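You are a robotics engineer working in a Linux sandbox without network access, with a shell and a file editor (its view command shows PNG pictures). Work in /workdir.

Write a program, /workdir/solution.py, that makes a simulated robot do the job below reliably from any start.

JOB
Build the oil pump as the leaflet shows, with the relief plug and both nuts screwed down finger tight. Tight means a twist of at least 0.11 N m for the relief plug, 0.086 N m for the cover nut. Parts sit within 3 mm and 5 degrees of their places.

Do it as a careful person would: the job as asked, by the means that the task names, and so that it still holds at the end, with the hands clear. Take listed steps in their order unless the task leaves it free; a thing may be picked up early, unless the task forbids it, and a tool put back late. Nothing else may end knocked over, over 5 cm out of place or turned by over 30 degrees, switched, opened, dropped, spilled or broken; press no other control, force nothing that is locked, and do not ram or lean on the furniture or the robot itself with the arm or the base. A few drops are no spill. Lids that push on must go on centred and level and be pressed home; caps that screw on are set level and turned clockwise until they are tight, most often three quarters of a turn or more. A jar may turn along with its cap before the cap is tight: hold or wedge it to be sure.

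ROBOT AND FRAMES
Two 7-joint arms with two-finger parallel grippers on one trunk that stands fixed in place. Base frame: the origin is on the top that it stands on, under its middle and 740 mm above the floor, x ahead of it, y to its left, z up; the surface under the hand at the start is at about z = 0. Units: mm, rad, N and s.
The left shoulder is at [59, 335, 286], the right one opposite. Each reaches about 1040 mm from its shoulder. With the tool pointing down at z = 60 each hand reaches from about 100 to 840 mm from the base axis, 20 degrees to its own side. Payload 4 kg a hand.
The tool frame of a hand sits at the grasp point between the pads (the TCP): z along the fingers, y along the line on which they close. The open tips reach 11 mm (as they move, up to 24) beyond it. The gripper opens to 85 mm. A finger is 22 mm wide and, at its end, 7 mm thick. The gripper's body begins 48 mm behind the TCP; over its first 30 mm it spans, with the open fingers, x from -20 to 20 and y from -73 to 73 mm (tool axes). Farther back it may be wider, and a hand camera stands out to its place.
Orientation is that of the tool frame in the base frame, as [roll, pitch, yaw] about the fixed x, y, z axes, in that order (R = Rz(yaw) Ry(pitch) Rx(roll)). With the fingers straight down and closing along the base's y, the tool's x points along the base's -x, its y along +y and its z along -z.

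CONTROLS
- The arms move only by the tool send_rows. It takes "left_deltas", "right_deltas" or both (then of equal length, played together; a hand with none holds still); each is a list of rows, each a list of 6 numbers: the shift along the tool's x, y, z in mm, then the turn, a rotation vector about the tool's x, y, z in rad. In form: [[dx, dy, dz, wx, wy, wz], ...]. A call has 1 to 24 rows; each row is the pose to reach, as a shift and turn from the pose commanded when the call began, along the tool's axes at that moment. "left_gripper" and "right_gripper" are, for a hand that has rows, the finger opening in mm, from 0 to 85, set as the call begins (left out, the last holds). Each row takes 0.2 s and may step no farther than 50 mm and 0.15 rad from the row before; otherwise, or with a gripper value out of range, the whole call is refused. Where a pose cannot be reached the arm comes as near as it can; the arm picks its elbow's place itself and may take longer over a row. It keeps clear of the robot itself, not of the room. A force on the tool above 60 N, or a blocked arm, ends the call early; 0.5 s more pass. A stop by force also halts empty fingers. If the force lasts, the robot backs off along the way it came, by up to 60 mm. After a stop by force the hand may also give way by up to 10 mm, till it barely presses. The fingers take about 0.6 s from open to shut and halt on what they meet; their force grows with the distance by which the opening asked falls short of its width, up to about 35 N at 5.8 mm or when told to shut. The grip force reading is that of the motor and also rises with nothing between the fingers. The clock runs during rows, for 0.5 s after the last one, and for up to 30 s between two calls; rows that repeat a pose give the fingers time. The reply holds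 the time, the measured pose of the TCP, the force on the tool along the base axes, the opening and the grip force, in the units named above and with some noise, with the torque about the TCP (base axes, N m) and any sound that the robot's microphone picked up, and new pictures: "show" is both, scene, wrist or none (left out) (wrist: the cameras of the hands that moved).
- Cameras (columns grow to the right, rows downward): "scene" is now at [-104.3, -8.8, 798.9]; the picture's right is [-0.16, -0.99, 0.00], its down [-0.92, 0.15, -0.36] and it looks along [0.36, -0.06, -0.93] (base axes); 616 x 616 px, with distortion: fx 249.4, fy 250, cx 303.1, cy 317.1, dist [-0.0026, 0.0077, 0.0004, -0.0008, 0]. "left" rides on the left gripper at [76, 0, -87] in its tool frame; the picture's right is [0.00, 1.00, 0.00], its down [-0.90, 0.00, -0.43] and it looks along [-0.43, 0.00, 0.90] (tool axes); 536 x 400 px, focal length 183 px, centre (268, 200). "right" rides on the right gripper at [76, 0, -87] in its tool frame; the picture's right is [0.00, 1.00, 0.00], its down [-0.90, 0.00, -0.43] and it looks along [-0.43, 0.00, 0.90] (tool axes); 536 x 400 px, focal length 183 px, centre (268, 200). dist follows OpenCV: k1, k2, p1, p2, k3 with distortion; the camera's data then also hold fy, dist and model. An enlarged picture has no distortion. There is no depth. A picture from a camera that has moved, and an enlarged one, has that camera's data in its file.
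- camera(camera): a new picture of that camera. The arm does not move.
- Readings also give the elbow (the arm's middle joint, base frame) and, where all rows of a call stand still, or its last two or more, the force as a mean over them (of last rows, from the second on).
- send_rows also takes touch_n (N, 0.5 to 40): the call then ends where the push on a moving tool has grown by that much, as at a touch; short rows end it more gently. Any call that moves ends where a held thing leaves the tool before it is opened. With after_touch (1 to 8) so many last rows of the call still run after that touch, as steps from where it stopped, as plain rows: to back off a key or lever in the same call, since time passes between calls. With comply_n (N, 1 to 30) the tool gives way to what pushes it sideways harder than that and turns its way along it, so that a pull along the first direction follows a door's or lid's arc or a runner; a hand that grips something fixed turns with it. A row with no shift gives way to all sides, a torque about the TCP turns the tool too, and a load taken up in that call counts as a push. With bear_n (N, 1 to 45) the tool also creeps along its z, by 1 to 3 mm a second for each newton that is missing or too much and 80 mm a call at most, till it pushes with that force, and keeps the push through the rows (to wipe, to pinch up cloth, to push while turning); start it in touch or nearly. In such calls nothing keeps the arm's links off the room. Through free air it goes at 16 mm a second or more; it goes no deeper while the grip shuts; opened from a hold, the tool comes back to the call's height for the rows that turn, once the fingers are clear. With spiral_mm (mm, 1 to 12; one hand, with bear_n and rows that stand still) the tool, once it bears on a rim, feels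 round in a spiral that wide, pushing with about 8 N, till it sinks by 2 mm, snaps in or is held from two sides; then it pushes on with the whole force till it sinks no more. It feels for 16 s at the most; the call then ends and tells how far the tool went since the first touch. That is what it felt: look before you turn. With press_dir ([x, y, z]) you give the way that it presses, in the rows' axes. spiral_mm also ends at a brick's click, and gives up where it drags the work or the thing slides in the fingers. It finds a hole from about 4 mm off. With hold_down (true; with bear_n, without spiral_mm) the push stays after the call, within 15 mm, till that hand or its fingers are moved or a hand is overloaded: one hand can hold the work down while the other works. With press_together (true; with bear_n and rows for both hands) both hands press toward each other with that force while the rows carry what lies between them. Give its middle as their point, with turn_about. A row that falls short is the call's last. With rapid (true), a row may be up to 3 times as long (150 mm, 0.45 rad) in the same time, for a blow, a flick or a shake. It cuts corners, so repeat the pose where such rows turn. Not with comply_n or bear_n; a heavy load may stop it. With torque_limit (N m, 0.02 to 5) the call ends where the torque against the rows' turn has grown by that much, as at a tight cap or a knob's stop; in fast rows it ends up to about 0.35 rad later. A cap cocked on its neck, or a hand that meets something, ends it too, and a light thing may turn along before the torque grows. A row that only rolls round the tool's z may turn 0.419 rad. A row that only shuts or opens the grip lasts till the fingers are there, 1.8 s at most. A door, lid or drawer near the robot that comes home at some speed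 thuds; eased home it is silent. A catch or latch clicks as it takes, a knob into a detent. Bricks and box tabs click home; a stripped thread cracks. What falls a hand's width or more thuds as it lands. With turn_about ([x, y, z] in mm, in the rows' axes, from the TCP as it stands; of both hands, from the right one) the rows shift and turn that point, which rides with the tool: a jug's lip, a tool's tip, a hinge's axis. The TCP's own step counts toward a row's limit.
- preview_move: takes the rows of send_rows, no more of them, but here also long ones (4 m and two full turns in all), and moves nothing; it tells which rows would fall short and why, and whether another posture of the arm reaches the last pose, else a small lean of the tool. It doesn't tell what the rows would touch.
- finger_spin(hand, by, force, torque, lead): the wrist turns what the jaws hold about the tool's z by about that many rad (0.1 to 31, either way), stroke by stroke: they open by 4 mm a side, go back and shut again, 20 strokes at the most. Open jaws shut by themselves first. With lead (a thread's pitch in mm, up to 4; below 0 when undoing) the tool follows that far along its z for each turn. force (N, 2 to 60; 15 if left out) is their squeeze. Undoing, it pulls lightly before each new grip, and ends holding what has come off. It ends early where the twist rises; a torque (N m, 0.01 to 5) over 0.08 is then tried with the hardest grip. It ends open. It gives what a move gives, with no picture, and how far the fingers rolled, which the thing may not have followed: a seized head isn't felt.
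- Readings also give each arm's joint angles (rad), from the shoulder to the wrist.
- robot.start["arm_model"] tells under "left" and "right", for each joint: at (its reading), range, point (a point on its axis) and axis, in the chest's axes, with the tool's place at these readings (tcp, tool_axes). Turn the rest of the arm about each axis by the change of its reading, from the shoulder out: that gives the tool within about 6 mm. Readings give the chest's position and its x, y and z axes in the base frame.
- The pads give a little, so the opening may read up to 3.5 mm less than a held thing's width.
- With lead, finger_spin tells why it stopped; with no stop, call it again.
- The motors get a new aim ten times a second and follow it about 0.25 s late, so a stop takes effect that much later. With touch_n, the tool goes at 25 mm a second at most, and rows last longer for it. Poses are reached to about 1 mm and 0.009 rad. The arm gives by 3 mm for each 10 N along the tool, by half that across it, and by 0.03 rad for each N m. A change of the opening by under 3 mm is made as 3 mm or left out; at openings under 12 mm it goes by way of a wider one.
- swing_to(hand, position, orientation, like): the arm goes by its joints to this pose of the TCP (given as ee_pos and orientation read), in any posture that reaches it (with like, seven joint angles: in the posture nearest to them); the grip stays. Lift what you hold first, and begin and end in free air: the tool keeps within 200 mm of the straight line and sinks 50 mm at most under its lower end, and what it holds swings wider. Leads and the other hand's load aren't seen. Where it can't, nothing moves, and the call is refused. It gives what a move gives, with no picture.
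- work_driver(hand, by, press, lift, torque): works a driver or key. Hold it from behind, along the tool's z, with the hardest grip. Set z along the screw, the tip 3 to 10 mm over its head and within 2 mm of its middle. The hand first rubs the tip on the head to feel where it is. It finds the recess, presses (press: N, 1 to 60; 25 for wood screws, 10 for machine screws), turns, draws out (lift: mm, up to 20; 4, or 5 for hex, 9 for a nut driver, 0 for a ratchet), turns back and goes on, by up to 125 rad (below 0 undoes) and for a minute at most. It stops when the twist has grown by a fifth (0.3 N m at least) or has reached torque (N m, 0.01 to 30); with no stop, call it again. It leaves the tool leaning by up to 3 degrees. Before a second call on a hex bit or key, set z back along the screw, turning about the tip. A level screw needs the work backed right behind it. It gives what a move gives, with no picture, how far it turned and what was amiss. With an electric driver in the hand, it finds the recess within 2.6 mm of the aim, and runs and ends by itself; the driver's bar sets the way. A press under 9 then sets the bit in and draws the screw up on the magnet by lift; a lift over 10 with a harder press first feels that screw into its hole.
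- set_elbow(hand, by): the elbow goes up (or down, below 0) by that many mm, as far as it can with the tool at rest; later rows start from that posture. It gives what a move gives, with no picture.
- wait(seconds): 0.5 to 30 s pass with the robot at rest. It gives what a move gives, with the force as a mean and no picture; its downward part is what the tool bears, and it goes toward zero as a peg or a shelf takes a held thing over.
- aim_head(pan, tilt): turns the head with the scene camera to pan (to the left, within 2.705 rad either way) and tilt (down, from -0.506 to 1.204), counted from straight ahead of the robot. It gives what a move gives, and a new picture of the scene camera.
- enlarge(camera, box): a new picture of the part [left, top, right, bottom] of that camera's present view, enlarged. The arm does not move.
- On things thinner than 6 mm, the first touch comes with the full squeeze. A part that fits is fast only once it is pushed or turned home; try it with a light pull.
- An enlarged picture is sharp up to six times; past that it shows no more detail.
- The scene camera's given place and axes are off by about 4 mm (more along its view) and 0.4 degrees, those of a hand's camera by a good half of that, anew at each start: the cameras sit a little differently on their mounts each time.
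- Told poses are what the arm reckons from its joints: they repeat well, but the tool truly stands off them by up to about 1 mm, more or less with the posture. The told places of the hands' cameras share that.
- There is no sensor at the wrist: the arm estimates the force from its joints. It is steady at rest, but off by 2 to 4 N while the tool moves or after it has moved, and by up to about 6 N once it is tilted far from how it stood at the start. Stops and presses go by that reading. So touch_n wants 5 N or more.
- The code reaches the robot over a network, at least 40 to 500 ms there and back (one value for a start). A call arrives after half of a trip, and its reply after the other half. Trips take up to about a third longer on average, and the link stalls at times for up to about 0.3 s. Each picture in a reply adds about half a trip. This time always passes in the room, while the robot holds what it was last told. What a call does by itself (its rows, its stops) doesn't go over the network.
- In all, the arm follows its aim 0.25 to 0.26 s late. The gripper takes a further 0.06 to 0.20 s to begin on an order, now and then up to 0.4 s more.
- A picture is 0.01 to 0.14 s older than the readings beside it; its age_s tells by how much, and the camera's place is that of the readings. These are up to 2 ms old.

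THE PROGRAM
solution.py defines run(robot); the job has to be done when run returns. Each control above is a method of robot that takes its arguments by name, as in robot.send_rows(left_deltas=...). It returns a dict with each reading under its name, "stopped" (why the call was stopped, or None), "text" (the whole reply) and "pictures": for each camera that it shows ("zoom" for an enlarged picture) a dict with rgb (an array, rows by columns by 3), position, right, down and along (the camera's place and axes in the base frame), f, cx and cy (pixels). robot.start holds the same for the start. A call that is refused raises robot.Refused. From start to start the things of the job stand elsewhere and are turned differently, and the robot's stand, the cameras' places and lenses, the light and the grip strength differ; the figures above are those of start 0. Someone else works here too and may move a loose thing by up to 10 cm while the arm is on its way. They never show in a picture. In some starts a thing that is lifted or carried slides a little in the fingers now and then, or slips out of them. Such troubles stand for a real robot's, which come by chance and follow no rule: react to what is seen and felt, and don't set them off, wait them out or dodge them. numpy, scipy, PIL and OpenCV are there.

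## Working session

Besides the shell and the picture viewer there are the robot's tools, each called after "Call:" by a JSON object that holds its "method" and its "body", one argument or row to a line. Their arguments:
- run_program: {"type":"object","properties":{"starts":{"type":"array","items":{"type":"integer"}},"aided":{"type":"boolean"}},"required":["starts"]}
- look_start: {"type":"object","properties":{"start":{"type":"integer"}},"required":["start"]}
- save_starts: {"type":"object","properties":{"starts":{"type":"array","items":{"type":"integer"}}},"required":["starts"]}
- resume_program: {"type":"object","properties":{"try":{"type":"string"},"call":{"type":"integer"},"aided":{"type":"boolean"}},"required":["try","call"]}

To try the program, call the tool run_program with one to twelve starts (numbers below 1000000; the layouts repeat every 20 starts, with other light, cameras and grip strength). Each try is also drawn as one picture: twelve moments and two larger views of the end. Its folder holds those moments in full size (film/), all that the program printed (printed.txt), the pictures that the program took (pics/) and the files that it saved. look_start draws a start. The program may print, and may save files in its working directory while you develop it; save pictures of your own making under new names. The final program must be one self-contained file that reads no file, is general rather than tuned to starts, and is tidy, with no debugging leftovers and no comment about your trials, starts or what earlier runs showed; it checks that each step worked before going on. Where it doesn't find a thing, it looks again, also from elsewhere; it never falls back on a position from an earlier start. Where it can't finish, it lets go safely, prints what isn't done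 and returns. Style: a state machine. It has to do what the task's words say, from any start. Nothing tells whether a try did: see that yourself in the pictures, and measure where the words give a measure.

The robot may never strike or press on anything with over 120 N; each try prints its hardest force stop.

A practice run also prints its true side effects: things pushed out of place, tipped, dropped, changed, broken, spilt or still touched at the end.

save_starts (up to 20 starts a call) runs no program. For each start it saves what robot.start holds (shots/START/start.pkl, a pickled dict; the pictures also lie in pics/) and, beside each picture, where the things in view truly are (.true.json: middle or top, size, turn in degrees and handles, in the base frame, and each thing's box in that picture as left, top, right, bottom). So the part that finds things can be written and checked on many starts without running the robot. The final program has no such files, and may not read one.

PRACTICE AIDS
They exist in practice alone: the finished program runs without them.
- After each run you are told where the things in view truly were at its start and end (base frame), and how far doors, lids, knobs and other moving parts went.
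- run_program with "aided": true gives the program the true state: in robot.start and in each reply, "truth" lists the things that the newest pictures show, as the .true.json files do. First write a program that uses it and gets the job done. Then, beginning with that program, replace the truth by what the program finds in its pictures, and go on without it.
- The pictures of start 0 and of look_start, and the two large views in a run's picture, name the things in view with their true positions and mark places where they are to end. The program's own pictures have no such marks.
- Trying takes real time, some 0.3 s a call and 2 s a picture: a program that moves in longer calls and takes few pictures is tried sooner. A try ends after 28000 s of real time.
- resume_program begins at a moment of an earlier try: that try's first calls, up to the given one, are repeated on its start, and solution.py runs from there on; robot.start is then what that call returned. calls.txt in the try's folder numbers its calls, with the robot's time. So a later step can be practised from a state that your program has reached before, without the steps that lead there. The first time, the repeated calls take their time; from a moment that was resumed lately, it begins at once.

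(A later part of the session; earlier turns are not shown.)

```bash
cd /workdir && ls && ls src dev | head -100 && wc -l src/*.py && cat dev/build.sh dev/res.sh
```

```text
data
dev
pics
runs
shots
solution.py
src
start0
dev:
all.png
build.sh
c1.py
c2.py
col.py
common3.py
d1.py
dims.py
e1.py
e10.py
e11.py
e2.py
e3.py
e4.py
e5.py
e6.py
e7.py
e8.py
e9.py
ed.py
final_a.py
final_candidate_1.py
hook.py
leaf.png
lg.sh
lib0.py
mont.py
off.py
prep.py
prep2.py
r10.png
r11.png
r12.png
r13.png
r14.png
r18.png
r2.png
r3.png
r4.png
r5.png
r6.png
r9.png
res.sh
show.py
t1.py
t10.py
t11.py
t12.py
t13.py
t14.py
t15.py
t16.py
t17.py
t18.py
t19.py
t2.py
t20.py
t21.py
t22.py
t23.py
t24.py
t25.py
t3.py
t4.py
t5.py
t6.py
t7.py
t8.py
t9.py
th.py
tri.py
v.png
v2.png
x_cover.py
x_idler.py

src:
00_head.py
10_geom.py
20_shapes.py
25_things.py
30_view.py
35_fit.py
40_find.py
42_parts.py
45_gripper.py
48_bench.py
50_hand.py
60_plan.py
65_close.py
70_job.py
    17 src/00_head.py
    91 src/10_geom.py
   213 src/20_shapes.py
    65 src/25_things.py
   156 src/30_view.py
   125 src/35_fit.py
    68 src/40_find.py
   117 src/42_parts.py
    55 src/45_gripper.py
    93 src/48_bench.py
   331 src/50_hand.py
   365 src/60_plan.py
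    46 src/65_close.py
   530 src/70_job.py
  2272 total
#!/bin/bash
# build.sh [extra files]: all of src plus extras
cd /workdir; cat src/*.py "$@" > solution.py
#!/bin/bash
# res.sh rundir call state [extras]
cd /workdir; f=$(printf "runs/$1/s%04d_$3.z" $2); echo "FROZEN=('$(base64 -w0 $f)','${3^^}',$2)" > /tmp/frozen.py; shift 3
dev/build.sh dev/hook.py /tmp/frozen.py "$@"
```

```bash
cd /workdir && cat src/00_head.py src/10_geom.py src/20_shapes.py src/25_things.py
```

```text
"""Builds the oil pump: drive gear, idler gear, plunger, spring, plug, cover, two nuts.

Things are found by colour and then measured by fitting their known shapes to the edges in
several pictures. Units are mm, rad and N; a pose is a 4 x 4 matrix.
"""
import heapq
import itertools
from contextlib import suppress
from dataclasses import dataclass
from enum import Enum, auto
from functools import cached_property, lru_cache
from typing import Iterator

import cv2
import numpy as np
from scipy.spatial.transform import Rotation

# ----------------------------------------------------------------------------- geometry

UP = np.array([0.0, 0.0, 1.0])
TURN = 2 * np.pi


def unit(v):
    v = np.asarray(v, float)
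    return v / (np.linalg.norm(v, axis=-1, keepdims=True) + 1e-12)


def cross(a, b):
    return np.array([a[1] * b[2] - a[2] * b[1], a[2] * b[0] - a[0] * b[2], a[0] * b[1] - a[1] * b[0]])


def rot(vector):
    return cv2.Rodrigues(np.asarray(vector, float))[0]


def rotvec(matrix):
    return Rotation.from_matrix(matrix).as_rotvec()


def pose(position=(0, 0, 0), rotation=None):
    out = np.eye(4)
    out[:3, 3] = position
    if rotation is not None:
        out[:3, :3] = rotation
    return out


def inverse(T):
    return pose(-T[:3, :3].T @ T[:3, 3], T[:3, :3].T)


def apply(T, points):
    return np.asarray(points, float) @ T[:3, :3].T + T[:3, 3]


def about(point, vector):
    """The motion that turns about a point."""
    R = rot(vector)
    return pose(point - R @ point, R)


def shifted(T, offset):
    return pose(T[:3, 3] + offset, T[:3, :3])


def at_height(T, z):
    return pose([*T[:2, 3], z], T[:3, :3])


def heading(v):
    return float(np.arctan2(v[1], v[0]))


def level(angle):
    return np.array([np.cos(angle), np.sin(angle), 0.0])


def wrap(angle, period=TURN):
    return (angle + period / 2) % period - period / 2


def angle_between(a, b):
    return float(np.arctan2(np.linalg.norm(cross(a, b)), np.dot(a, b)))


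def swing(a, b):
    """The shortest turn that takes direction a to direction b, as a rotation vector."""
    return unit(cross(a, b)) * angle_between(a, b)


def cheapest_first(options, judge, enough=25):
    """Yields results by their whole cost. Options are (cost, option); judge gives (further cost, result) or None."""
    good = []
    for cost, option in sorted(options, key=lambda entry: entry[0]):
        while good and (good[0][0] <= cost or len(good) >= enough):
            yield good.pop(0)
        verdict = judge(option)
        if verdict:
            good = sorted(good + [(cost + verdict[0], verdict[1])], key=lambda entry: entry[0])
    yield from good


def spread(a, b):
    """Distance in the plane of the bench."""
    return float(np.linalg.norm(np.asarray(a)[:2] - np.asarray(b)[:2]))


# ----------------------------------------------------------------------------- shapes

def regular(corners):
    """A regular polygon with its flats at distance 1 and a corner on the x axis."""
    a = np.arange(corners) * TURN / corners
    return np.c_[np.cos(a), np.sin(a)] / np.cos(np.pi / corners)


def rectangle(half_x, half_y):
    return np.array([[half_x, half_y], [-half_x, half_y], [-half_x, -half_y], [half_x, -half_y]], float)


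def rounded(centres, radius):
    points = np.concatenate([np.asarray(c) + radius * regular(48) for c in centres])
    return cv2.convexHull(points.astype(np.float32))[:, 0].astype(float)


def toothed(flank, teeth):
    tooth = np.array([(x, -y) for x, y in flank] + list(flank[::-1]))
    return np.concatenate([tooth @ rot(UP * TURN * k / teeth)[:2, :2].T for k in range(teeth)])


class Prism:
    """An outline (None: the unit circle) drawn up along z through a profile of (z, scale)."""

    def __init__(self, outline, profile, at=(0, 0), hole=False, drawn=True):
        self.round = outline is None
        self.outline = regular(72) * np.cos(np.pi / 72) if self.round else np.asarray(outline, float)
        self.z, self.scale = np.array(profile, float).T
        self.at, self.hole, self.drawn = np.array(at, float), hole, drawn
        dense = np.concatenate([np.linspace(a, b, 200, endpoint=False) for a, b in self.sides()])
        angles = np.arctan2(dense[:, 1], dense[:, 0])
        self.reach = np.interp(np.linspace(-np.pi, np.pi, 5761), angles, np.hypot(*dense.T), period=TURN)
        hull = cv2.convexHull((self.outline * self.scale.max()).astype(np.float32))[:, 0]
        self.normals = unit(np.roll(hull, -1, 0) - hull) @ [[0, -1], [1, 0]]
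        self.offsets = np.sum(self.normals * hull, axis=1)

    def sides(self):
        return zip(self.outline, np.roll(self.outline, -1, 0))

    def contains(self, points):
        out = np.zeros(len(points), bool)
        near = np.flatnonzero((points[:, 2] > self.z[0]) & (points[:, 2] < self.z[-1]))
        x, y = (points[near, :2] - self.at).T
        limit = np.interp(points[near, 2], self.z, self.scale)
        if not self.round:
            limit = limit * self.reach[np.rint((np.arctan2(y, x) + np.pi) * 5760 / TURN).astype(int)]
        out[near] = x * x + y * y < limit * limit
        return out

    def distance(self, points):
        """A lower bound of each point's distance from its hull, below 0 inside."""
        xy = points[:, :2] - self.at
        side = np.hypot(*xy.T) - self.scale.max() if self.round else (xy @ self.normals.T - self.offsets).max(1)
        return np.maximum(side, np.maximum(self.z[0] - points[:, 2], points[:, 2] - self.z[-1]))

    def ring(self, level_index):
        xy = self.at + self.outline * self.scale[level_index]
        return np.c_[xy, np.full(len(xy), self.z[level_index])]

    def creases(self, gap):
        """Points and directions along its rings and upright corners."""
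        points, along = [], []
        for k in range(len(self.z)):
            ring = self.ring(k)
            step = np.roll(ring, -1, 0) - ring
            ends = np.r_[0, np.cumsum(np.linalg.norm(step, axis=1))]
            count = max(12, int(ends[-1] / gap))
            s = (np.arange(count) + 0.5) * ends[-1] / count
            i = np.searchsorted(ends, s) - 1
            points.append(ring[i] + unit(step[i]) * (s - ends[i])[:, None])
            along.append(unit(step[i]))
        step = unit(np.roll(self.outline, -1, 0) - self.outline)
        sharp = np.sum(step * np.roll(step, 1, 0), axis=1) < 0.6
        for k in range(len(self.z) - 1):
            for a, b in zip(self.ring(k)[sharp], self.ring(k + 1)[sharp]):
                points.append(line_points(a, b, gap))
                along.append(np.tile(unit(b - a), (len(points[-1]), 1)))
        return np.concatenate(points), np.concatenate(along)

    def limbs(self, eye, gap):
        """Points and directions along the two lines where a round side turns away from the eye."""
        to_eye = eye[:2] - self.at
        points, along = [np.zeros((0, 3))], [np.zeros((0, 3))]
        for k in range(len(self.z) - 1):
            if self.scale[k] >= np.hypot(*to_eye):
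                continue
            for side in (-1, 1):
                out = level(heading(to_eye) + side * np.arccos(self.scale[k] / np.hypot(*to_eye)))[:2]
                a, b = (np.r_[self.at + out * self.scale[j], self.z[j]] for j in (k, k + 1))
                points.append(line_points(a, b, gap))
                along.append(np.tile(unit(b - a), (len(points[-1]), 1)))
        return np.concatenate(points), np.concatenate(along)


def line_points(a, b, gap):
    count = int(np.linalg.norm(b - a) / gap)
    return a + (b - a) * ((np.arange(count) + 0.5) / max(count, 1))[:, None]


class Shape:
    """A rigid thing made of prisms; a later prism adds to or cuts from the earlier ones."""

    period = TURN  # it looks the same after this turn about its z axis (0: after any turn)

    def __init__(self, prisms, gap=1.0):
        self.prisms, self.gap = prisms, gap
        points, along = map(np.concatenate, zip(*[p.creases(gap) for p in prisms if p.drawn]))
        a = unit(np.cross(along, [0.31, 0.17, 0.93]))
        b = np.cross(along, a)
        angles = np.arange(24) * TURN / 24
        filled = np.mean([self.contains(points + 0.25 * gap * (a * np.cos(t) + b * np.sin(t))) for t in angles], axis=0)
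        keep = (filled > 0.03) & (filled < 0.97) & (abs(filled - 0.5) > 0.06)
        self.points, self.along = points[keep], along[keep]
        self.corners = np.concatenate([p.ring(k) for p in prisms if not p.hole for k in range(len(p.z))])
        self.low, self.high = self.corners.min(0), self.corners.max(0)
        self.middle = (self.low + self.high) / 2
        self.radius = float(np.linalg.norm(self.corners - self.middle, axis=1).max())

    @cached_property
    def filling(self):
        """Points spread evenly through it."""
        points = self.middle + lattice((self.high - self.low) / 2, self.radius / 15)
        return points[self.contains(points)]

    def contains(self, points):
        out = np.zeros(len(points), bool)
        for prism in self.prisms:
            out[prism.contains(points)] = not prism.hole
        return out

    def distance(self, points, far):
        """A lower bound of each point's distance from it; beyond far, only its box counts."""
        out = np.maximum(self.low - points, points - self.high).max(1)
        near = out < far
        if near.any():
            out[near] = np.min([p.distance(points[near]) for p in self.prisms if not p.hole], axis=0)
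        return out

    def hides(self, points, eye):
        """Which points it hides from the eye; all in its own frame."""
        way = unit(eye - points) + 1e-9
        bounds = np.sort([(self.low - points) / way, (self.high - points) / way], axis=0)
        enter, leave = np.maximum(bounds[0].max(1), 0.5), bounds[1].min(1)
        crossing = np.flatnonzero(enter < leave)
        depths = enter[crossing, None] + (leave - enter)[crossing, None] * np.linspace(0.01, 0.99, 24) ** 1.7
        rays = points[crossing, None] + way[crossing, None] * depths[..., None]
        out = np.zeros(len(points), bool)
        out[crossing] = self.contains(rays.reshape(-1, 3)).reshape(depths.shape).any(1)
        return out

    def edges(self, eye):
        """The points and directions of the edges that show from the eye; all in its own frame."""
        limbs = [p.limbs(eye, self.gap) for p in self.prisms if p.round and p.drawn and not p.hole]
        points = np.concatenate([self.points] + [p for p, _ in limbs])
        along = np.concatenate([self.along] + [t for _, t in limbs])
        keep = ~self.hides(points + 0.05 * unit(eye - points), eye)
        return points[keep], along[keep]


@dataclass(eq=False)
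class Body:
    """A shape at a place."""
    shape: Shape
    pose: np.ndarray

    @property
    def middle(self):
        return apply(self.pose, self.shape.middle)

    @property
    def axis(self):
        return self.pose[:3, 2]

    @property
    def lowest(self):
        return float(apply(self.pose, self.shape.corners)[:, 2].min())

    def at(self, T):
        return Body(self.shape, T)

    def moved(self, motion):
        """The body after a motion. A round one is not turned about its own axis."""
        T = motion @ self.pose
        if not self.shape.period:
            T[:3, :3] = rot(swing(self.axis, T[:3, 2])) @ self.pose[:3, :3]
        return self.at(T)

    def distance(self, points, far=40.0):
        return self.shape.distance(apply(inverse(self.pose), points), far)

    def overlap(self, other):
        """The share of it that lies within another body."""
        return float(other.shape.contains(apply(inverse(other.pose) @ self.pose, self.shape.filling)).mean())

    def hides(self, points, eye):
        back = inverse(self.pose)
        return self.shape.hides(apply(back, points), apply(back, eye))

    def edges(self, eye, others=()):
        points, along = self.shape.edges(apply(inverse(self.pose), eye))
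        points, along = apply(self.pose, points), along @ self.pose[:3, :3].T
        for other in others:
            shown = ~other.hides(points, eye)
            points, along = points[shown], along[shown]
        return points, along

    def pieces(self):
        """The corners of each of its solid prisms."""
        return [apply(self.pose, np.concatenate([p.ring(k) for k in range(len(p.z))]))
                for p in self.shape.prisms if not p.hole]


def cylinder(radius, z0, z1, at=(0, 0), **options):
    return Prism(None, [(z0, radius), (z1, radius)], at, **options)


def slab(half_x, half_y, height, at=(0, 0)):
    return Prism(rectangle(half_x, half_y), [(0, 1), (height - 1, 1), (height, 0.988)], at)


HEXAGON = regular(6)
TEETH = toothed([(12.75, 2.25), (14.2, 2.5), (15.7, 2.6), (17.2, 2.23), (18.6, 1.59), (19.95, 0.6)], 10)
PITCH = TURN / 10
FLANGE = rounded([(s * x, s * y) for s in (1, -1) for x, y in ((55.6, 27.6), (55.6, 1.4), (25, -27.6))], 12.5)

# The pump's frame lies on the bench: x from the drive gear to the idler, y toward the relief tower.
DRIVE_AT, IDLER_AT, TOWER_AT, STUDS_AT = (-17, 0), (17, 0), (0, 66), ((52, 24), (-52, -24))
HOLDER_TOP, PLATE_TOP, BODY_TOP, TOWER_TOP, STUD_TOP = 10.0, 12.0, 57.0, 79.0, 73.0
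PLATE = slab(85.1, 72, PLATE_TOP, (0, 19))
PUMP = Shape([PLATE,
              Prism(FLANGE, [(PLATE_TOP, 1), (BODY_TOP, 1)]),
              cylinder(20.3, 32, BODY_TOP, DRIVE_AT, hole=True),
              cylinder(20.3, 32, BODY_TOP, IDLER_AT, hole=True),
              cylinder(6.15, 18, 32, DRIVE_AT, hole=True),
              Prism(None, [(31, 5.95), (54.7, 5.95), (55.5, 5.15)], IDLER_AT),
              *[cylinder(4, 40, STUD_TOP, at) for at in STUDS_AT],
              cylinder(14, PLATE_TOP, TOWER_TOP, TOWER_AT),
              cylinder(8.3, 68, TOWER_TOP, TOWER_AT, hole=True),
              cylinder(7.3, 18, 68, TOWER_AT, hole=True, drawn=False),
              Prism(rectangle(11, 8), [(PLATE_TOP, 1), (44, 1)], (0, 46), drawn=False),
              Prism(rectangle(12, 5), [(20, 1), (46, 1)], (0, -44), drawn=False),
              *[cylinder(7, PLATE_TOP, 19, (x, y), drawn=False) for x in (-76, 76) for y in (-44, 82)]], gap=2.0)
RELIEF_HOLDER = Shape([slab(85, 60, 10),
                       *[piece for x, outer, top in ((-55, 12, 15), (0, 11.5, 22), (55, 13, 22))
                         for piece in (cylinder(outer, 9, top, (x, 30)),
                                       cylinder(outer - 4.5, 10, top, (x, 30), hole=True))],
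                       *[cylinder(r, 9, top, (x, -30)) for x in (-30, 30) for r, top in ((7, 13), (3.5, 19))]], gap=2.0)
GEAR_HOLDER = Shape([slab(85, 55, 10), cylinder(12.5, 9, 15, (-41, 0)), cylinder(5.3, 9, 24, (-41, 0)),
                     cylinder(11, 9, 26, (45, 0)), cylinder(6.5, 10, 26, (45, 0), hole=True)], gap=2.0)
# The leaflet is a board that leans back over its foot; its frame has z along the ridge and y up.
LEAFLET = Shape([Prism([(64.5, -88), (64.5, 177), (-128.5, -88)], [(-210, 1), (210, 1)], (32, 88))], gap=6.0)
LEAFLET_UP = np.array([[0.0, 0.0, 1.0], [1.0, 0.0, 0.0], [0.0, 1.0, 0.0]])


class Kind(Shape):
    """A kind of part. A two-ended one may go in either way up."""

    def __init__(self, name, colour, period, prisms, two_ended=False, gap=1.0):
        super().__init__(prisms, gap)
        self.name, self.colour, self.period, self.two_ended = name, colour, period, two_ended


DRIVE = Kind("drive gear", "grey", PITCH,
             [Prism(None, [(0, 5.3), (0.7, 6), (71.3, 6), (72, 5.3)]), Prism(TEETH, [(14, 1), (39, 1)]),
              Prism(HEXAGON, [(71, 4.5), (85, 4.5), (86, 3.95)], drawn=False)])
IDLER = Kind("idler gear", "grey", PITCH, [Prism(TEETH, [(0, 1), (25, 1)]), cylinder(6.13, 0, 25, hole=True)], True)
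PLUNGER = Kind("relief plunger", "brass", 0, [Prism(None, [(0, 6), (1, 7), (19, 7), (20, 6)])], True)
SPRING = Kind("relief spring", "blue", 0, [cylinder(6.23, 0, 32), cylinder(4.42, 0, 32, hole=True)], True)
PLUG = Kind("relief plug", "brass", TURN / 6, [cylinder(8, 0, 9), Prism(HEXAGON, [(8.7, 11), (19.5, 11), (20.8, 10)])])
COVER = Kind("pump cover", "grey", TURN,
             [Prism(FLANGE, [(0, 1), (8, 1)]), cylinder(13, 7, 28, DRIVE_AT), cylinder(6.3, 0, 28, DRIVE_AT, hole=True),
              *[cylinder(4.4, 0, 8, at, hole=True) for at in STUDS_AT],
              Prism(rectangle(19, 2.3), [(7, 1), (14, 1)], (15, 0), drawn=False)], gap=1.5)
NUT = Kind("cover nut", "brass", TURN / 6,
           [cylinder(8.4, 0, 1.7), Prism(HEXAGON, [(1, 6.55), (12, 6.55)]), cylinder(4.2, 0, 12, hole=True)], gap=0.7)
```

```bash
cd /workdir && cat src/30_view.py src/35_fit.py src/40_find.py src/42_parts.py
```

```text
# ----------------------------------------------------------------------------- pictures

def camera_pose(picture):
    u, _, v = np.linalg.svd(np.c_[picture["right"], picture["down"], picture["along"]])
    return pose(picture["position"], u @ v)


def disc(radius):
    size = 2 * max(int(round(radius)), 0) + 1
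    return cv2.getStructuringElement(cv2.MORPH_ELLIPSE, (size, size))


def grown(mask, radius):
    """A mask grown by so many pixels, or shrunk if that is below 0."""
    change = cv2.dilate if radius > 0 else cv2.erode
    return change(mask.astype(np.uint8), disc(abs(radius))) > 0


def share(mask, region):
    """How much of a region lies in a mask."""
    return np.count_nonzero(mask & region) / max(np.count_nonzero(region), 1)


class Camera:
    """What is known of a camera: the error of its told place, and the bench's colour as it sees it."""

    def __init__(self, robot, name):
        self.robot, self.name = robot, name
        self.lens = robot.start["pictures"][name]
        self.correction = np.eye(4)
        self.bench_tint = np.zeros(2)

    def learn_bench(self, view, points):
        """Takes the commonest tint at some points as the bench's."""
        tints = view.tint[view.index(view.project(points[view.shows(points)]))]
        tints = tints[::len(tints) // 1000 + 1]
        likeness = np.exp(-0.5 * np.sum((tints[:, None] - tints) ** 2, axis=2) / 0.06 ** 2)
        self.bench_tint = np.average(tints, axis=0, weights=likeness[likeness.sum(1).argmax()])

    def enlarge(self, place, point, radius, in_front=()):
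        """A view of a ball from the camera's present place, enlarged six times at the most."""
        local = apply(inverse(place), point)
        size = np.array(self.lens["rgb"].shape[1::-1])
        centre = local[:2] / local[2] * self.lens["f"] + [self.lens["cx"], self.lens["cy"]]
        scale = 2 * radius * self.lens["f"] * np.linalg.norm(local) / local[2] ** 2 / size[1]
        half = size * np.clip(scale, 1 / 6, 0.98) / 2
        centre = np.clip(centre, half, size - half)
        box = [int(v) for v in np.rint(np.r_[centre - half, centre + half])]
        return View(self.robot.enlarge(camera=self.name, box=box)["pictures"]["zoom"], self, in_front)


class View:
    """A picture without distortion. in_front are point sets whose hulls are the robot itself."""

    def __init__(self, picture, camera, in_front=()):
        self.picture, self.camera, self.told = picture, camera, camera_pose(picture)
        self.rgb = np.ascontiguousarray(picture["rgb"])
        self.smooth = cv2.GaussianBlur(self.rgb.astype(np.float32), (0, 0), 0.9)
        self.f, self.centre = picture["f"], np.array([picture["cx"], picture["cy"]]) - 0.5
        self.size = np.array(self.rgb.shape[1::-1])
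        self.clear = ~self.cover(in_front)
        self.clear[[0, 1, -2, -1]] = self.clear[:, [0, 1, -2, -1]] = False

    def of_mask(self, mask):
        """The same view with nothing in it but a mask."""
        view = View(dict(self.picture, rgb=np.dstack([mask * np.uint8(160)] * 3)), self.camera)
        view.clear = self.clear
        return view

    @property
    def pose(self):
        return self.told @ self.camera.correction

    @property
    def eye(self):
        return self.pose[:3, 3]

    def project(self, points):
        place = self.pose
        local = (np.asarray(points, float) - place[:3, 3]) @ place[:3, :3]
        return local[..., :2] / np.maximum(local[..., 2:], 1.0) * self.f + self.centre

    def pixel_size(self, point):
        return max(float((point - self.eye) @ self.pose[:3, 2]), 1.0) / self.f

    def ray(self, pixels):
        local = (np.asarray(pixels, float) - self.centre) / self.f
        return unit(local @ self.pose[:3, :2].T + self.pose[:3, 2])

    def on_level(self, pixels, z):
        ray = self.ray(pixels)
        return self.eye + ray * (z - self.eye[2]) / np.minimum(ray[..., 2:], -1e-3)

    def index(self, pixels):
        """The rows and columns of pixels; those outside come to lie on the border."""
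        cells = np.clip(np.rint(pixels), 0, self.size - 1).astype(int)
        return cells[..., 1], cells[..., 0]

    def shows(self, points):
        return self.clear[self.index(self.project(points))]

    def cover(self, pieces):
        """The mask of the hulls of some point sets."""
        mask = np.zeros(self.rgb.shape[:2], np.uint8)
        for points in pieces:
            points = points[(points - self.eye) @ self.pose[:3, 2] > 10]
            if len(points) > 2:
                hull = cv2.convexHull(np.rint(self.project(points) * 4).astype(np.int32))
                cv2.fillConvexPoly(mask, hull, 1, shift=2)
        return mask > 0

    @cached_property
    def tint(self):
        """The logarithms of red and of blue over green."""
        light = np.log(self.smooth + 8)
        return light[..., [0, 2]] - light[..., 1:2]

    @cached_property
    def colours(self):
        """Masks of the colours that matter, judged against the bench's own."""
        red, blue = np.moveaxis(self.tint - self.camera.bench_tint, 2, 0)
        yellow, cool = -blue - 1.45 * red, (blue - red) / 2
        light = self.smooth.max(2) / np.percentile(self.smooth.max(2)[::4, ::4], 60)
        masks = {"red": (red > 0.33) & (blue > -0.25),
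                 "blue": (cool > 0.35) & (light > 0.25),
                 "brass": ((yellow > 0.19) & (blue < -0.03) | (blue < -0.4)) & (red < 0.4) & (light > 0.3)}
        plain = ~np.any(list(masks.values()), axis=0)
        masks["grey"] = plain & ((cool > 0.115) | (light < 0.33))
        masks["bench"] = plain & ~masks["grey"]
        return {name: mask & self.clear for name, mask in masks.items()}

    @cached_property
    def edge_distances(self):
        """For each of eight directions, every pixel's distance from an edge that runs that way."""
        dx, dy = (cv2.Sobel(self.smooth, cv2.CV_32F, i, 1 - i) for i in (1, 0))
        edges = (cv2.Canny(dx.astype(np.int16), dy.astype(np.int16), 18, 40, L2gradient=True) > 0) & self.clear
        across = 0.5 * np.arctan2(2 * np.sum(dx * dy, axis=2), np.sum(dx * dx - dy * dy, axis=2))
        return np.array([cv2.distanceTransform(
            (~(edges & (abs(wrap(across - k * np.pi / 8, np.pi)) < 0.36))).astype(np.uint8), cv2.DIST_L2, 3)
            for k in range(8)])

    def nearest_edges(self, pixels, normals, reach):
        """The way along each normal to the best edge within reach, in pixels, and that edge's weight."""
        steps = np.arange(-reach - 1, reach + 1.01, 0.5)
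        grid = (pixels[:, None] + normals[:, None] * steps[:, None]).astype(np.float32)
        profile = cv2.remap(self.smooth, grid[..., 0], grid[..., 1], cv2.INTER_LINEAR, borderMode=cv2.BORDER_REPLICATE)
        slope, steps = np.linalg.norm(profile[:, 2:] - profile[:, :-2], axis=2), steps[1:-1]
        peak = (slope[:, 1:-1] >= slope[:, 2:]) & (slope[:, 1:-1] >= slope[:, :-2])
        merit = np.minimum(slope[:, 1:-1], 40) * peak * np.exp(-1.1 * (steps[1:-1] / reach) ** 2)
        best, each = merit.argmax(1) + 1, np.arange(len(pixels))
        before, top, after = (slope[each, best + k] for k in (-1, 0, 1))
        offset = steps[best] + 0.25 * (before - after) / np.minimum(before - 2 * top + after, -1e-3)
        found = merit.max(1) > 0
        return np.where(found, offset, 0.0), found * np.clip((top - 3) / 12, 0, 1)


# ----------------------------------------------------------------------------- fitting shapes to edges

FREE = (6, 6, 6, 0.3, 0.3, 0.3)  # how far a pose may be off: along and about three axes
FLAT = (10, 10, 0.01, 1e-4, 1e-4, 0.2)
FIXED = (0.01, 0.01, 0.01, 1e-4, 1e-4, 1e-4)


def seen_edges(body, view, others):
    points, along = body.edges(view.eye, others)
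    shown = view.shows(points)
    return points[shown], along[shown]


def edge_normals(view, points, along):
    pixels = view.project(points)
    return pixels, unit(view.project(points + 0.1 * along) - pixels) @ [[0, 1], [-1, 0]]


def edge_misses(view, points, along, reach):
    """For each edge point: the direction across the line of sight, how far along it the picture has the edge,
    and the weight of that."""
    pixels, normals = edge_normals(view, points, along)
    across = unit(np.cross(points - view.eye, along))
    gain = np.sum((view.project(points + 0.01 * across) - pixels) * normals, axis=1) / 0.01
    offset, weight = view.nearest_edges(pixels, normals, max(1.5, reach / view.pixel_size(points.mean(0))))
    return across, offset / np.where(abs(gain) > 1e-3, gain, 1.0), weight


def fit(body, views, reaches, doubt=FREE, others=(), frame=None, camera_doubt=None):
    """The body moved so that its edges lie on those in the views, looked for within each reach in turn.

    doubt holds it near its first pose, in the axes of frame. With camera_doubt, the correction of the
    views' camera is adjusted as well.
    """
    frame = pose(body.middle) if frame is None else frame
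    edges = [(view, *seen_edges(body, view, others)) for view in views]
    edges = [entry for entry in edges if len(entry[1]) > 8]
    camera = views[0].camera
    stiffness = 1 / np.r_[doubt, camera_doubt or FIXED] ** 2
    state = np.zeros(12)
    if camera_doubt:
        state[6:] = np.r_[camera.correction[:3, 3], rotvec(camera.correction[:3, :3])]
    motion = np.eye(4)
    for reach in reaches if edges else ():
        rows, misses, weights = [], [], []
        for view, points, along in edges:
            points, along = apply(motion, points), along @ motion[:3, :3].T
            across, miss, weight = edge_misses(view, points, along, reach)
            axes, lens = frame[:3, :3], view.pose[:3, :3] * bool(camera_doubt)
            rows.append(np.c_[across @ axes, np.cross(points - apply(motion, frame[:3, 3]), across) @ axes,
                              -across @ lens, -np.cross(points - view.eye, across) @ lens])
            misses.append(miss)
            weights.append(weight / (len(weight) + 40) * 8 / (0.1 + 0.2 * view.pixel_size(body.middle)) ** 2)
        rows, misses, weights = map(np.concatenate, (rows, misses, weights))
        step = np.zeros(12)
        for _ in range(5):
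            weighed = rows.T * weights / (1 + ((misses - rows @ step) / (0.3 * reach)) ** 2)
            step = np.linalg.solve(weighed @ rows + np.diag(stiffness), weighed @ misses - stiffness * state)
        state += step
        motion = frame @ pose(state[:3], rot(state[3:6])) @ inverse(frame)
        if camera_doubt:
            camera.correction = pose(state[6:9], rot(state[9:]))
    return body.moved(motion)


def confirmed(body, views, others=()):
    """For each visible edge point of a body, how well the views confirm it: from 0 to 1."""
    hits = [np.zeros(10)]
    for view in views:
        points, along = seen_edges(body, view, others)
        if len(points):
            size = view.pixel_size(body.middle)
            _, miss, weight = edge_misses(view, points, along, 2.5 * size + 0.3)
            hits.append(weight * np.exp(-0.5 * (miss / (0.2 + 0.8 * size)) ** 2))
    return np.concatenate(hits)


def support(body, views, others=()):
    return float(confirmed(body, views, others).mean())


def refined(body, views, reaches, doubt=FREE, others=(), frame=None):
    """A fit in two passes, since the edges that show change as the body moves."""
    return fit(fit(body, views, reaches[:2], doubt, others, frame), views, reaches[1:], doubt, others, frame)


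def lattice(half, step):
    """Offsets on a grid about the origin."""
    axes = [np.arange(-(h // step), h // step + 1) * step for h in half]
    return np.stack(np.meshgrid(*axes, indexing="ij"), -1).reshape(-1, 3)


def resting(shape, rotation, point):
    """A shape turned by a rotation, with its middle over a point and its lowest corner level with that."""
    foot = np.r_[(rotation @ shape.middle)[:2], (shape.corners @ rotation[2]).min()]
    return Body(shape, pose(point - foot, rotation))


def search(shape, rotations, point, offsets, views, slack, others=(), keep=4, colour=None):
    """The likeliest bodies among some rotations and resting places round a point, judged by nearby edges."""
    nearness = []
    for view in views:
        near = np.exp(-0.5 * (view.edge_distances * np.float32(view.pixel_size(point) / slack)) ** 2)
        if colour:
            near *= np.where(grown(view.colours[colour], 3 / view.pixel_size(point)), 1, 0.5).astype(np.float32)
        nearness.append(near)
    found = []
    for rotation in rotations:
        body, total, count = resting(shape, rotation, point), np.zeros(len(offsets)), 10
        for view, near in zip(views, nearness):
            points, along = body.edges(view.eye, others)
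            some = slice(None, None, len(points) // 70 + 1)
            points, along = points[some], along[some]
            normals = edge_normals(view, points, along)[1]
            direction = np.rint(np.arctan2(normals[:, 1], normals[:, 0]) * 8 / np.pi).astype(int) % 8
            total += near[(direction, *view.index(view.project(points + offsets[:, None])))].sum(1)
            count += len(points)
        found.append((total.max() / count, body.at(shifted(body.pose, offsets[total.argmax()]))))
    return [body for _, body in sorted(found, key=lambda entry: -entry[0])[:keep]]


def yaws(count, period=TURN):
    return [rot(UP * period * k / count) for k in range(count)]


# ----------------------------------------------------------------------------- finding the big things

def blobs(view, mask, level_z, least, most):
    """The regions of a mask whose hulls cover least to most mm2 at a level, as (middle, area, mask)."""
    count, labels, stats, _ = cv2.connectedComponentsWithStats(mask.astype(np.uint8))
    for k in range(1, count):
        if stats[k, cv2.CC_STAT_AREA] < 8:
            continue
        region = labels == k
        corners = view.on_level(cv2.convexHull(cv2.findNonZero(region.astype(np.uint8)))[:, 0], level_z)
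        moments = cv2.moments(corners[:, :2].astype(np.float32))
        if least <= moments["m00"] <= most:
            middle = np.array([moments["m10"] / moments["m00"], moments["m01"] / moments["m00"], level_z])
            yield middle, moments["m00"], region


def best_fit(bodies, views, reaches, doubt, others=(), frame=None):
    """The best supported of some bodies after fitting each, as (support, body)."""
    fitted = [refined(body, views, reaches, doubt, others, frame) for body in bodies]
    return max(((support(body, views, others), body) for body in fitted), key=lambda entry: entry[0], default=(0, None))


def find_pump(view):
    """The pump, by its blue plate."""
    blue = grown(grown(view.colours["blue"], 4), -4)
    guesses = []
    for middle, _, _ in blobs(view, blue, PLATE_TOP, 8000, 45000):
        if 0 < middle[0] < 800 and abs(middle[1]) < 800:
            guesses += search(PUMP, yaws(60), middle * [1, 1, 0], lattice((36, 36, 0), 4), [view], 3.5)
    return best_fit(guesses, [view], (8, 5, 4, 3), FLAT)


def find_leaflet(view, pump, earlier=None):
    """The leaflet, which faces the pump, by its outline against the bench. It stays near where it was seen earlier."""
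    bench = grown(grown(view.colours["bench"], -3), 3)
    outline = view.of_mask(bench)
    outline.clear = view.clear & view.cover([apply(pump.pose, rectangle(700, 480) @ np.eye(2, 3))])
    facing = [pump.pose[:3, :3] @ rot(UP * turn) @ LEAFLET_UP for turn in np.arange(-1.0, 1.01, 0.05)]
    guesses = []
    for block in lattice((480, 480, 0), 240):
        middle = pump.middle * [1, 1, 0] + block
        if middle[0] > 0:
            guesses += search(LEAFLET, facing, middle, lattice((120, 120, 0), 12), [outline], 7.0, keep=2)
    if earlier:
        guesses = [earlier] + [body for body in guesses if spread(body.middle, earlier.middle) < 120]
    papery = [body for body in guesses if spread(body.middle, pump.middle) > 150
              and share(view.colours["grey"], view.cover(body.pieces())) > 0.8]
    return best_fit(papery, [outline], (16, 10, 6, 4), (20, 20, 0.01, 1e-4, 1e-4, 0.2))


def find_holders(views, near, others):
    """The red holders within reach of a point."""
    holders = []
    spots = [(area, middle) for view in views
             for middle, area, _ in blobs(view, view.colours["red"], 10.0, 4000, 26000) if spread(middle, near) < 480]
    for _, middle in sorted(spots, key=lambda spot: -spot[0]):
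        if any(spread(middle, holder.middle) < 90 for holder in holders):
            continue
        view = max(views, key=lambda view: view.shows(middle + lattice((100, 100, 0), 20)).sum())
        guesses = [guess for shape in (RELIEF_HOLDER, GEAR_HOLDER)
                   for guess in search(shape, yaws(90), middle * [1, 1, 0], lattice((48, 48, 0), 4),
                                       [view], 3.0, others, keep=4)]
        quality, holder = best_fit(guesses, [view], (6, 4, 2, 1.5), FLAT, others)
        if quality > 0.3:
            holders.append(holder)
    return holders


# ----------------------------------------------------------------------------- finding the parts

# Parts that look alike from afar, with the area that they cover and the height of its middle.
LOOKALIKES = (((PLUNGER, PLUG, NUT), 250, 12), ((DRIVE, IDLER), 1400, 25), ((SPRING,), 350, 15), ((COVER,), 7500, 8))
CLOSE = (3, 2, 1.2, 0.8, 0.6)  # the reaches of a fit in close views


@dataclass(eq=False)
class Spot:
    """A place where one of some kinds of part may be, within reach of its middle."""
    kinds: tuple
    middle: np.ndarray
    merit: float
    reach: float = 20.0


def spots_in(view, bench, wanted):
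    """The patches in a view that no known thing accounts for and that may be parts of the wanted kinds."""
    size = view.pixel_size(view.on_level(view.size / 2, 0))

    def area_of(pieces, margin):
        return grown(view.cover(pieces), margin / size)

    plate, metal = area_of(bench.pump.pieces()[:1], 3), area_of(bench.pump.pieces()[1:], 2)
    bodies = bench.parts + bench.seated + bench.robot + [bench.leaflet]
    known = area_of([piece for body in bodies if body for piece in body.pieces()], 3)
    plain = view.colours["bench"] | view.colours["red"] | plate | metal | known | ~view.clear
    for kinds, usual, height in LOOKALIKES:
        if not set(kinds) & set(wanted):
            continue
        colour = kinds[0].colour
        mask = view.colours[colour] & ~known & {"brass": True, "grey": ~metal, "blue": ~plate & ~metal}[colour]
        thin = np.sqrt(usual) / (9 if colour == "grey" else 12) / size
        gap = (5.0 if SPRING in kinds else 1.5) / size  # seen from its end, the spring is a thin ring
        mask = grown(grown(grown(grown(mask, gap), -gap), -thin), thin)
        for middle, area, region in blobs(view, mask, height, usual / 8, usual * 3.5):
            around = grown(region, 16 / size) & ~grown(region, 8 / size)
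            merit = (share(plain, around) ** 3 * min(1.0, area / usual) ** 0.5
                     * np.exp(-(spread(middle, bench.pump.middle) / 560) ** 4))
            if merit > 0.1 and middle[0] > -20:
                yield Spot(kinds, middle, merit, 20.0 if area > 0.6 * usual else 12 + np.sqrt(usual) / 2)


def attitudes(kind, tilts):
    """The rotations of a part with its axis at some tilts from the vertical."""
    rotations = []
    for tilt in tilts:
        if tilt == 0 or tilt == np.pi and not kind.two_ended:
            turns = yaws(int(kind.period * kind.radius / 5) + 3, kind.period) if kind.period else [np.eye(3)]
            rotations += [turn @ rot([0, tilt, 0]) for turn in turns]
        elif kind is not COVER and (tilt < 1.7 or not kind.two_ended):
            spins = yaws(int(kind.period / 0.3), kind.period) if kind.period else [np.eye(3)]
            rotations += [turn @ rot([0, tilt, 0]) @ spin for turn in yaws(12 if tilt < 0.5 else 24) for spin in spins]
    return rotations


def colour_share(part, views, others):
    """The share of the part's outline in the views that has its colour."""
    shares = []
    for view in views:
        points = seen_edges(part, view, others)[0]
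        coloured = grown(view.colours[part.shape.colour], 2 / view.pixel_size(part.middle))
        shares.extend(coloured[view.index(view.project(points))])
    return float(np.mean(shares or [0]))


def plausible(part, views, others, bench):
    """Whether a part has its colour and lies neither in the bench nor in the pump. A spring has to show coils."""
    if part.lowest < -4 or sum(map(part.overlap, [bench.pump, *bench.seated])) > 0.3:
        return False
    if part.shape is SPRING:
        inner = apply(part.pose, lattice((2, 2, 12), 2) + SPRING.middle)
        gaps = [view.edge_distances.min(0)[view.index(view.project(inner))] * view.pixel_size(part.middle)
                for view in views]
        if np.mean(np.array(gaps) < 1.0) < 0.7:
            return False
    return colour_share(part, views, others) > 0.3


def recognise(spot, views, bench):
    """The part that the views show at a spot, or None. Of several that fit, the one with the most edge confirmed."""
    others = bench.near(spot.middle, spot.reach + 60)
    levels = [0.0, 11.0] + [BODY_TOP + 4] * (spread(spot.middle, bench.pump.middle) < 80)
    found = []
    for tilts in ((0, 0.38, 1.66, np.pi), (0.8, 1.25, 2.1, 2.7)):
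        for kind, tilt in itertools.product(spot.kinds, tilts):
            flat = lattice((spot.reach, spot.reach, 0), 2 if kind.radius < 40 else 3)
            offsets = np.concatenate([flat + UP * z for z in levels])
            guesses = search(kind, attitudes(kind, [tilt]), spot.middle * [1, 1, 0], offsets, views, 1.5, keep=3,
                             colour=kind.colour)
            if kind is DRIVE and 1 < tilt < 2:  # its teeth look the same with the shaft the other way round
                guesses += [guess.at(guess.pose @ pose(53 * UP, rot([np.pi, 0, 0]))) for guess in guesses]
            for guess in guesses:
                part = refined(guess, views, CLOSE, FREE, others)
                hits = confirmed(part, views, others)
                if hits.mean() > 0.47 and plausible(part, views, others, bench):
                    found.append((np.sum(hits - 0.4) * kind.gap, hits.mean(), part))
        if found and max(found, key=lambda entry: entry[0])[1] > 0.55:
            break
    return settled(max(found, key=lambda entry: entry[0])[2], bench.pump) if found else None


def settled(part, pump):
    """The part as it must rest, if it nearly does: level, or on the level of what it stands on."""
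    kind, middle, rotation = part.shape, part.middle, part.pose[:3, :3]
    if kind.two_ended and part.axis[2] < 0:
        rotation = rotation @ rot([np.pi, 0, 0])
    if abs(rotation[2, 2]) > 0.995:
        rotation = rot(swing(rotation[:, 2], UP * np.sign(rotation[2, 2]))) @ rotation
    elif not kind.period:
        rotation = rot(UP * heading(rotation[:, 2])) @ rot([0, angle_between(rotation[:, 2], UP), 0])
    part = part.at(pose(middle - rotation @ kind.middle, rotation))
    raised = PLATE_TOP if pump.distance(np.r_[middle[:2], PLATE_TOP / 2][None])[0] < 2 else HOLDER_TOP
    floor = 0.0 if part.lowest < 3 else raised if -2.5 < part.lowest - raised < 1.0 else part.lowest
    return part.at(shifted(part.pose, UP * (floor - part.lowest)))
```

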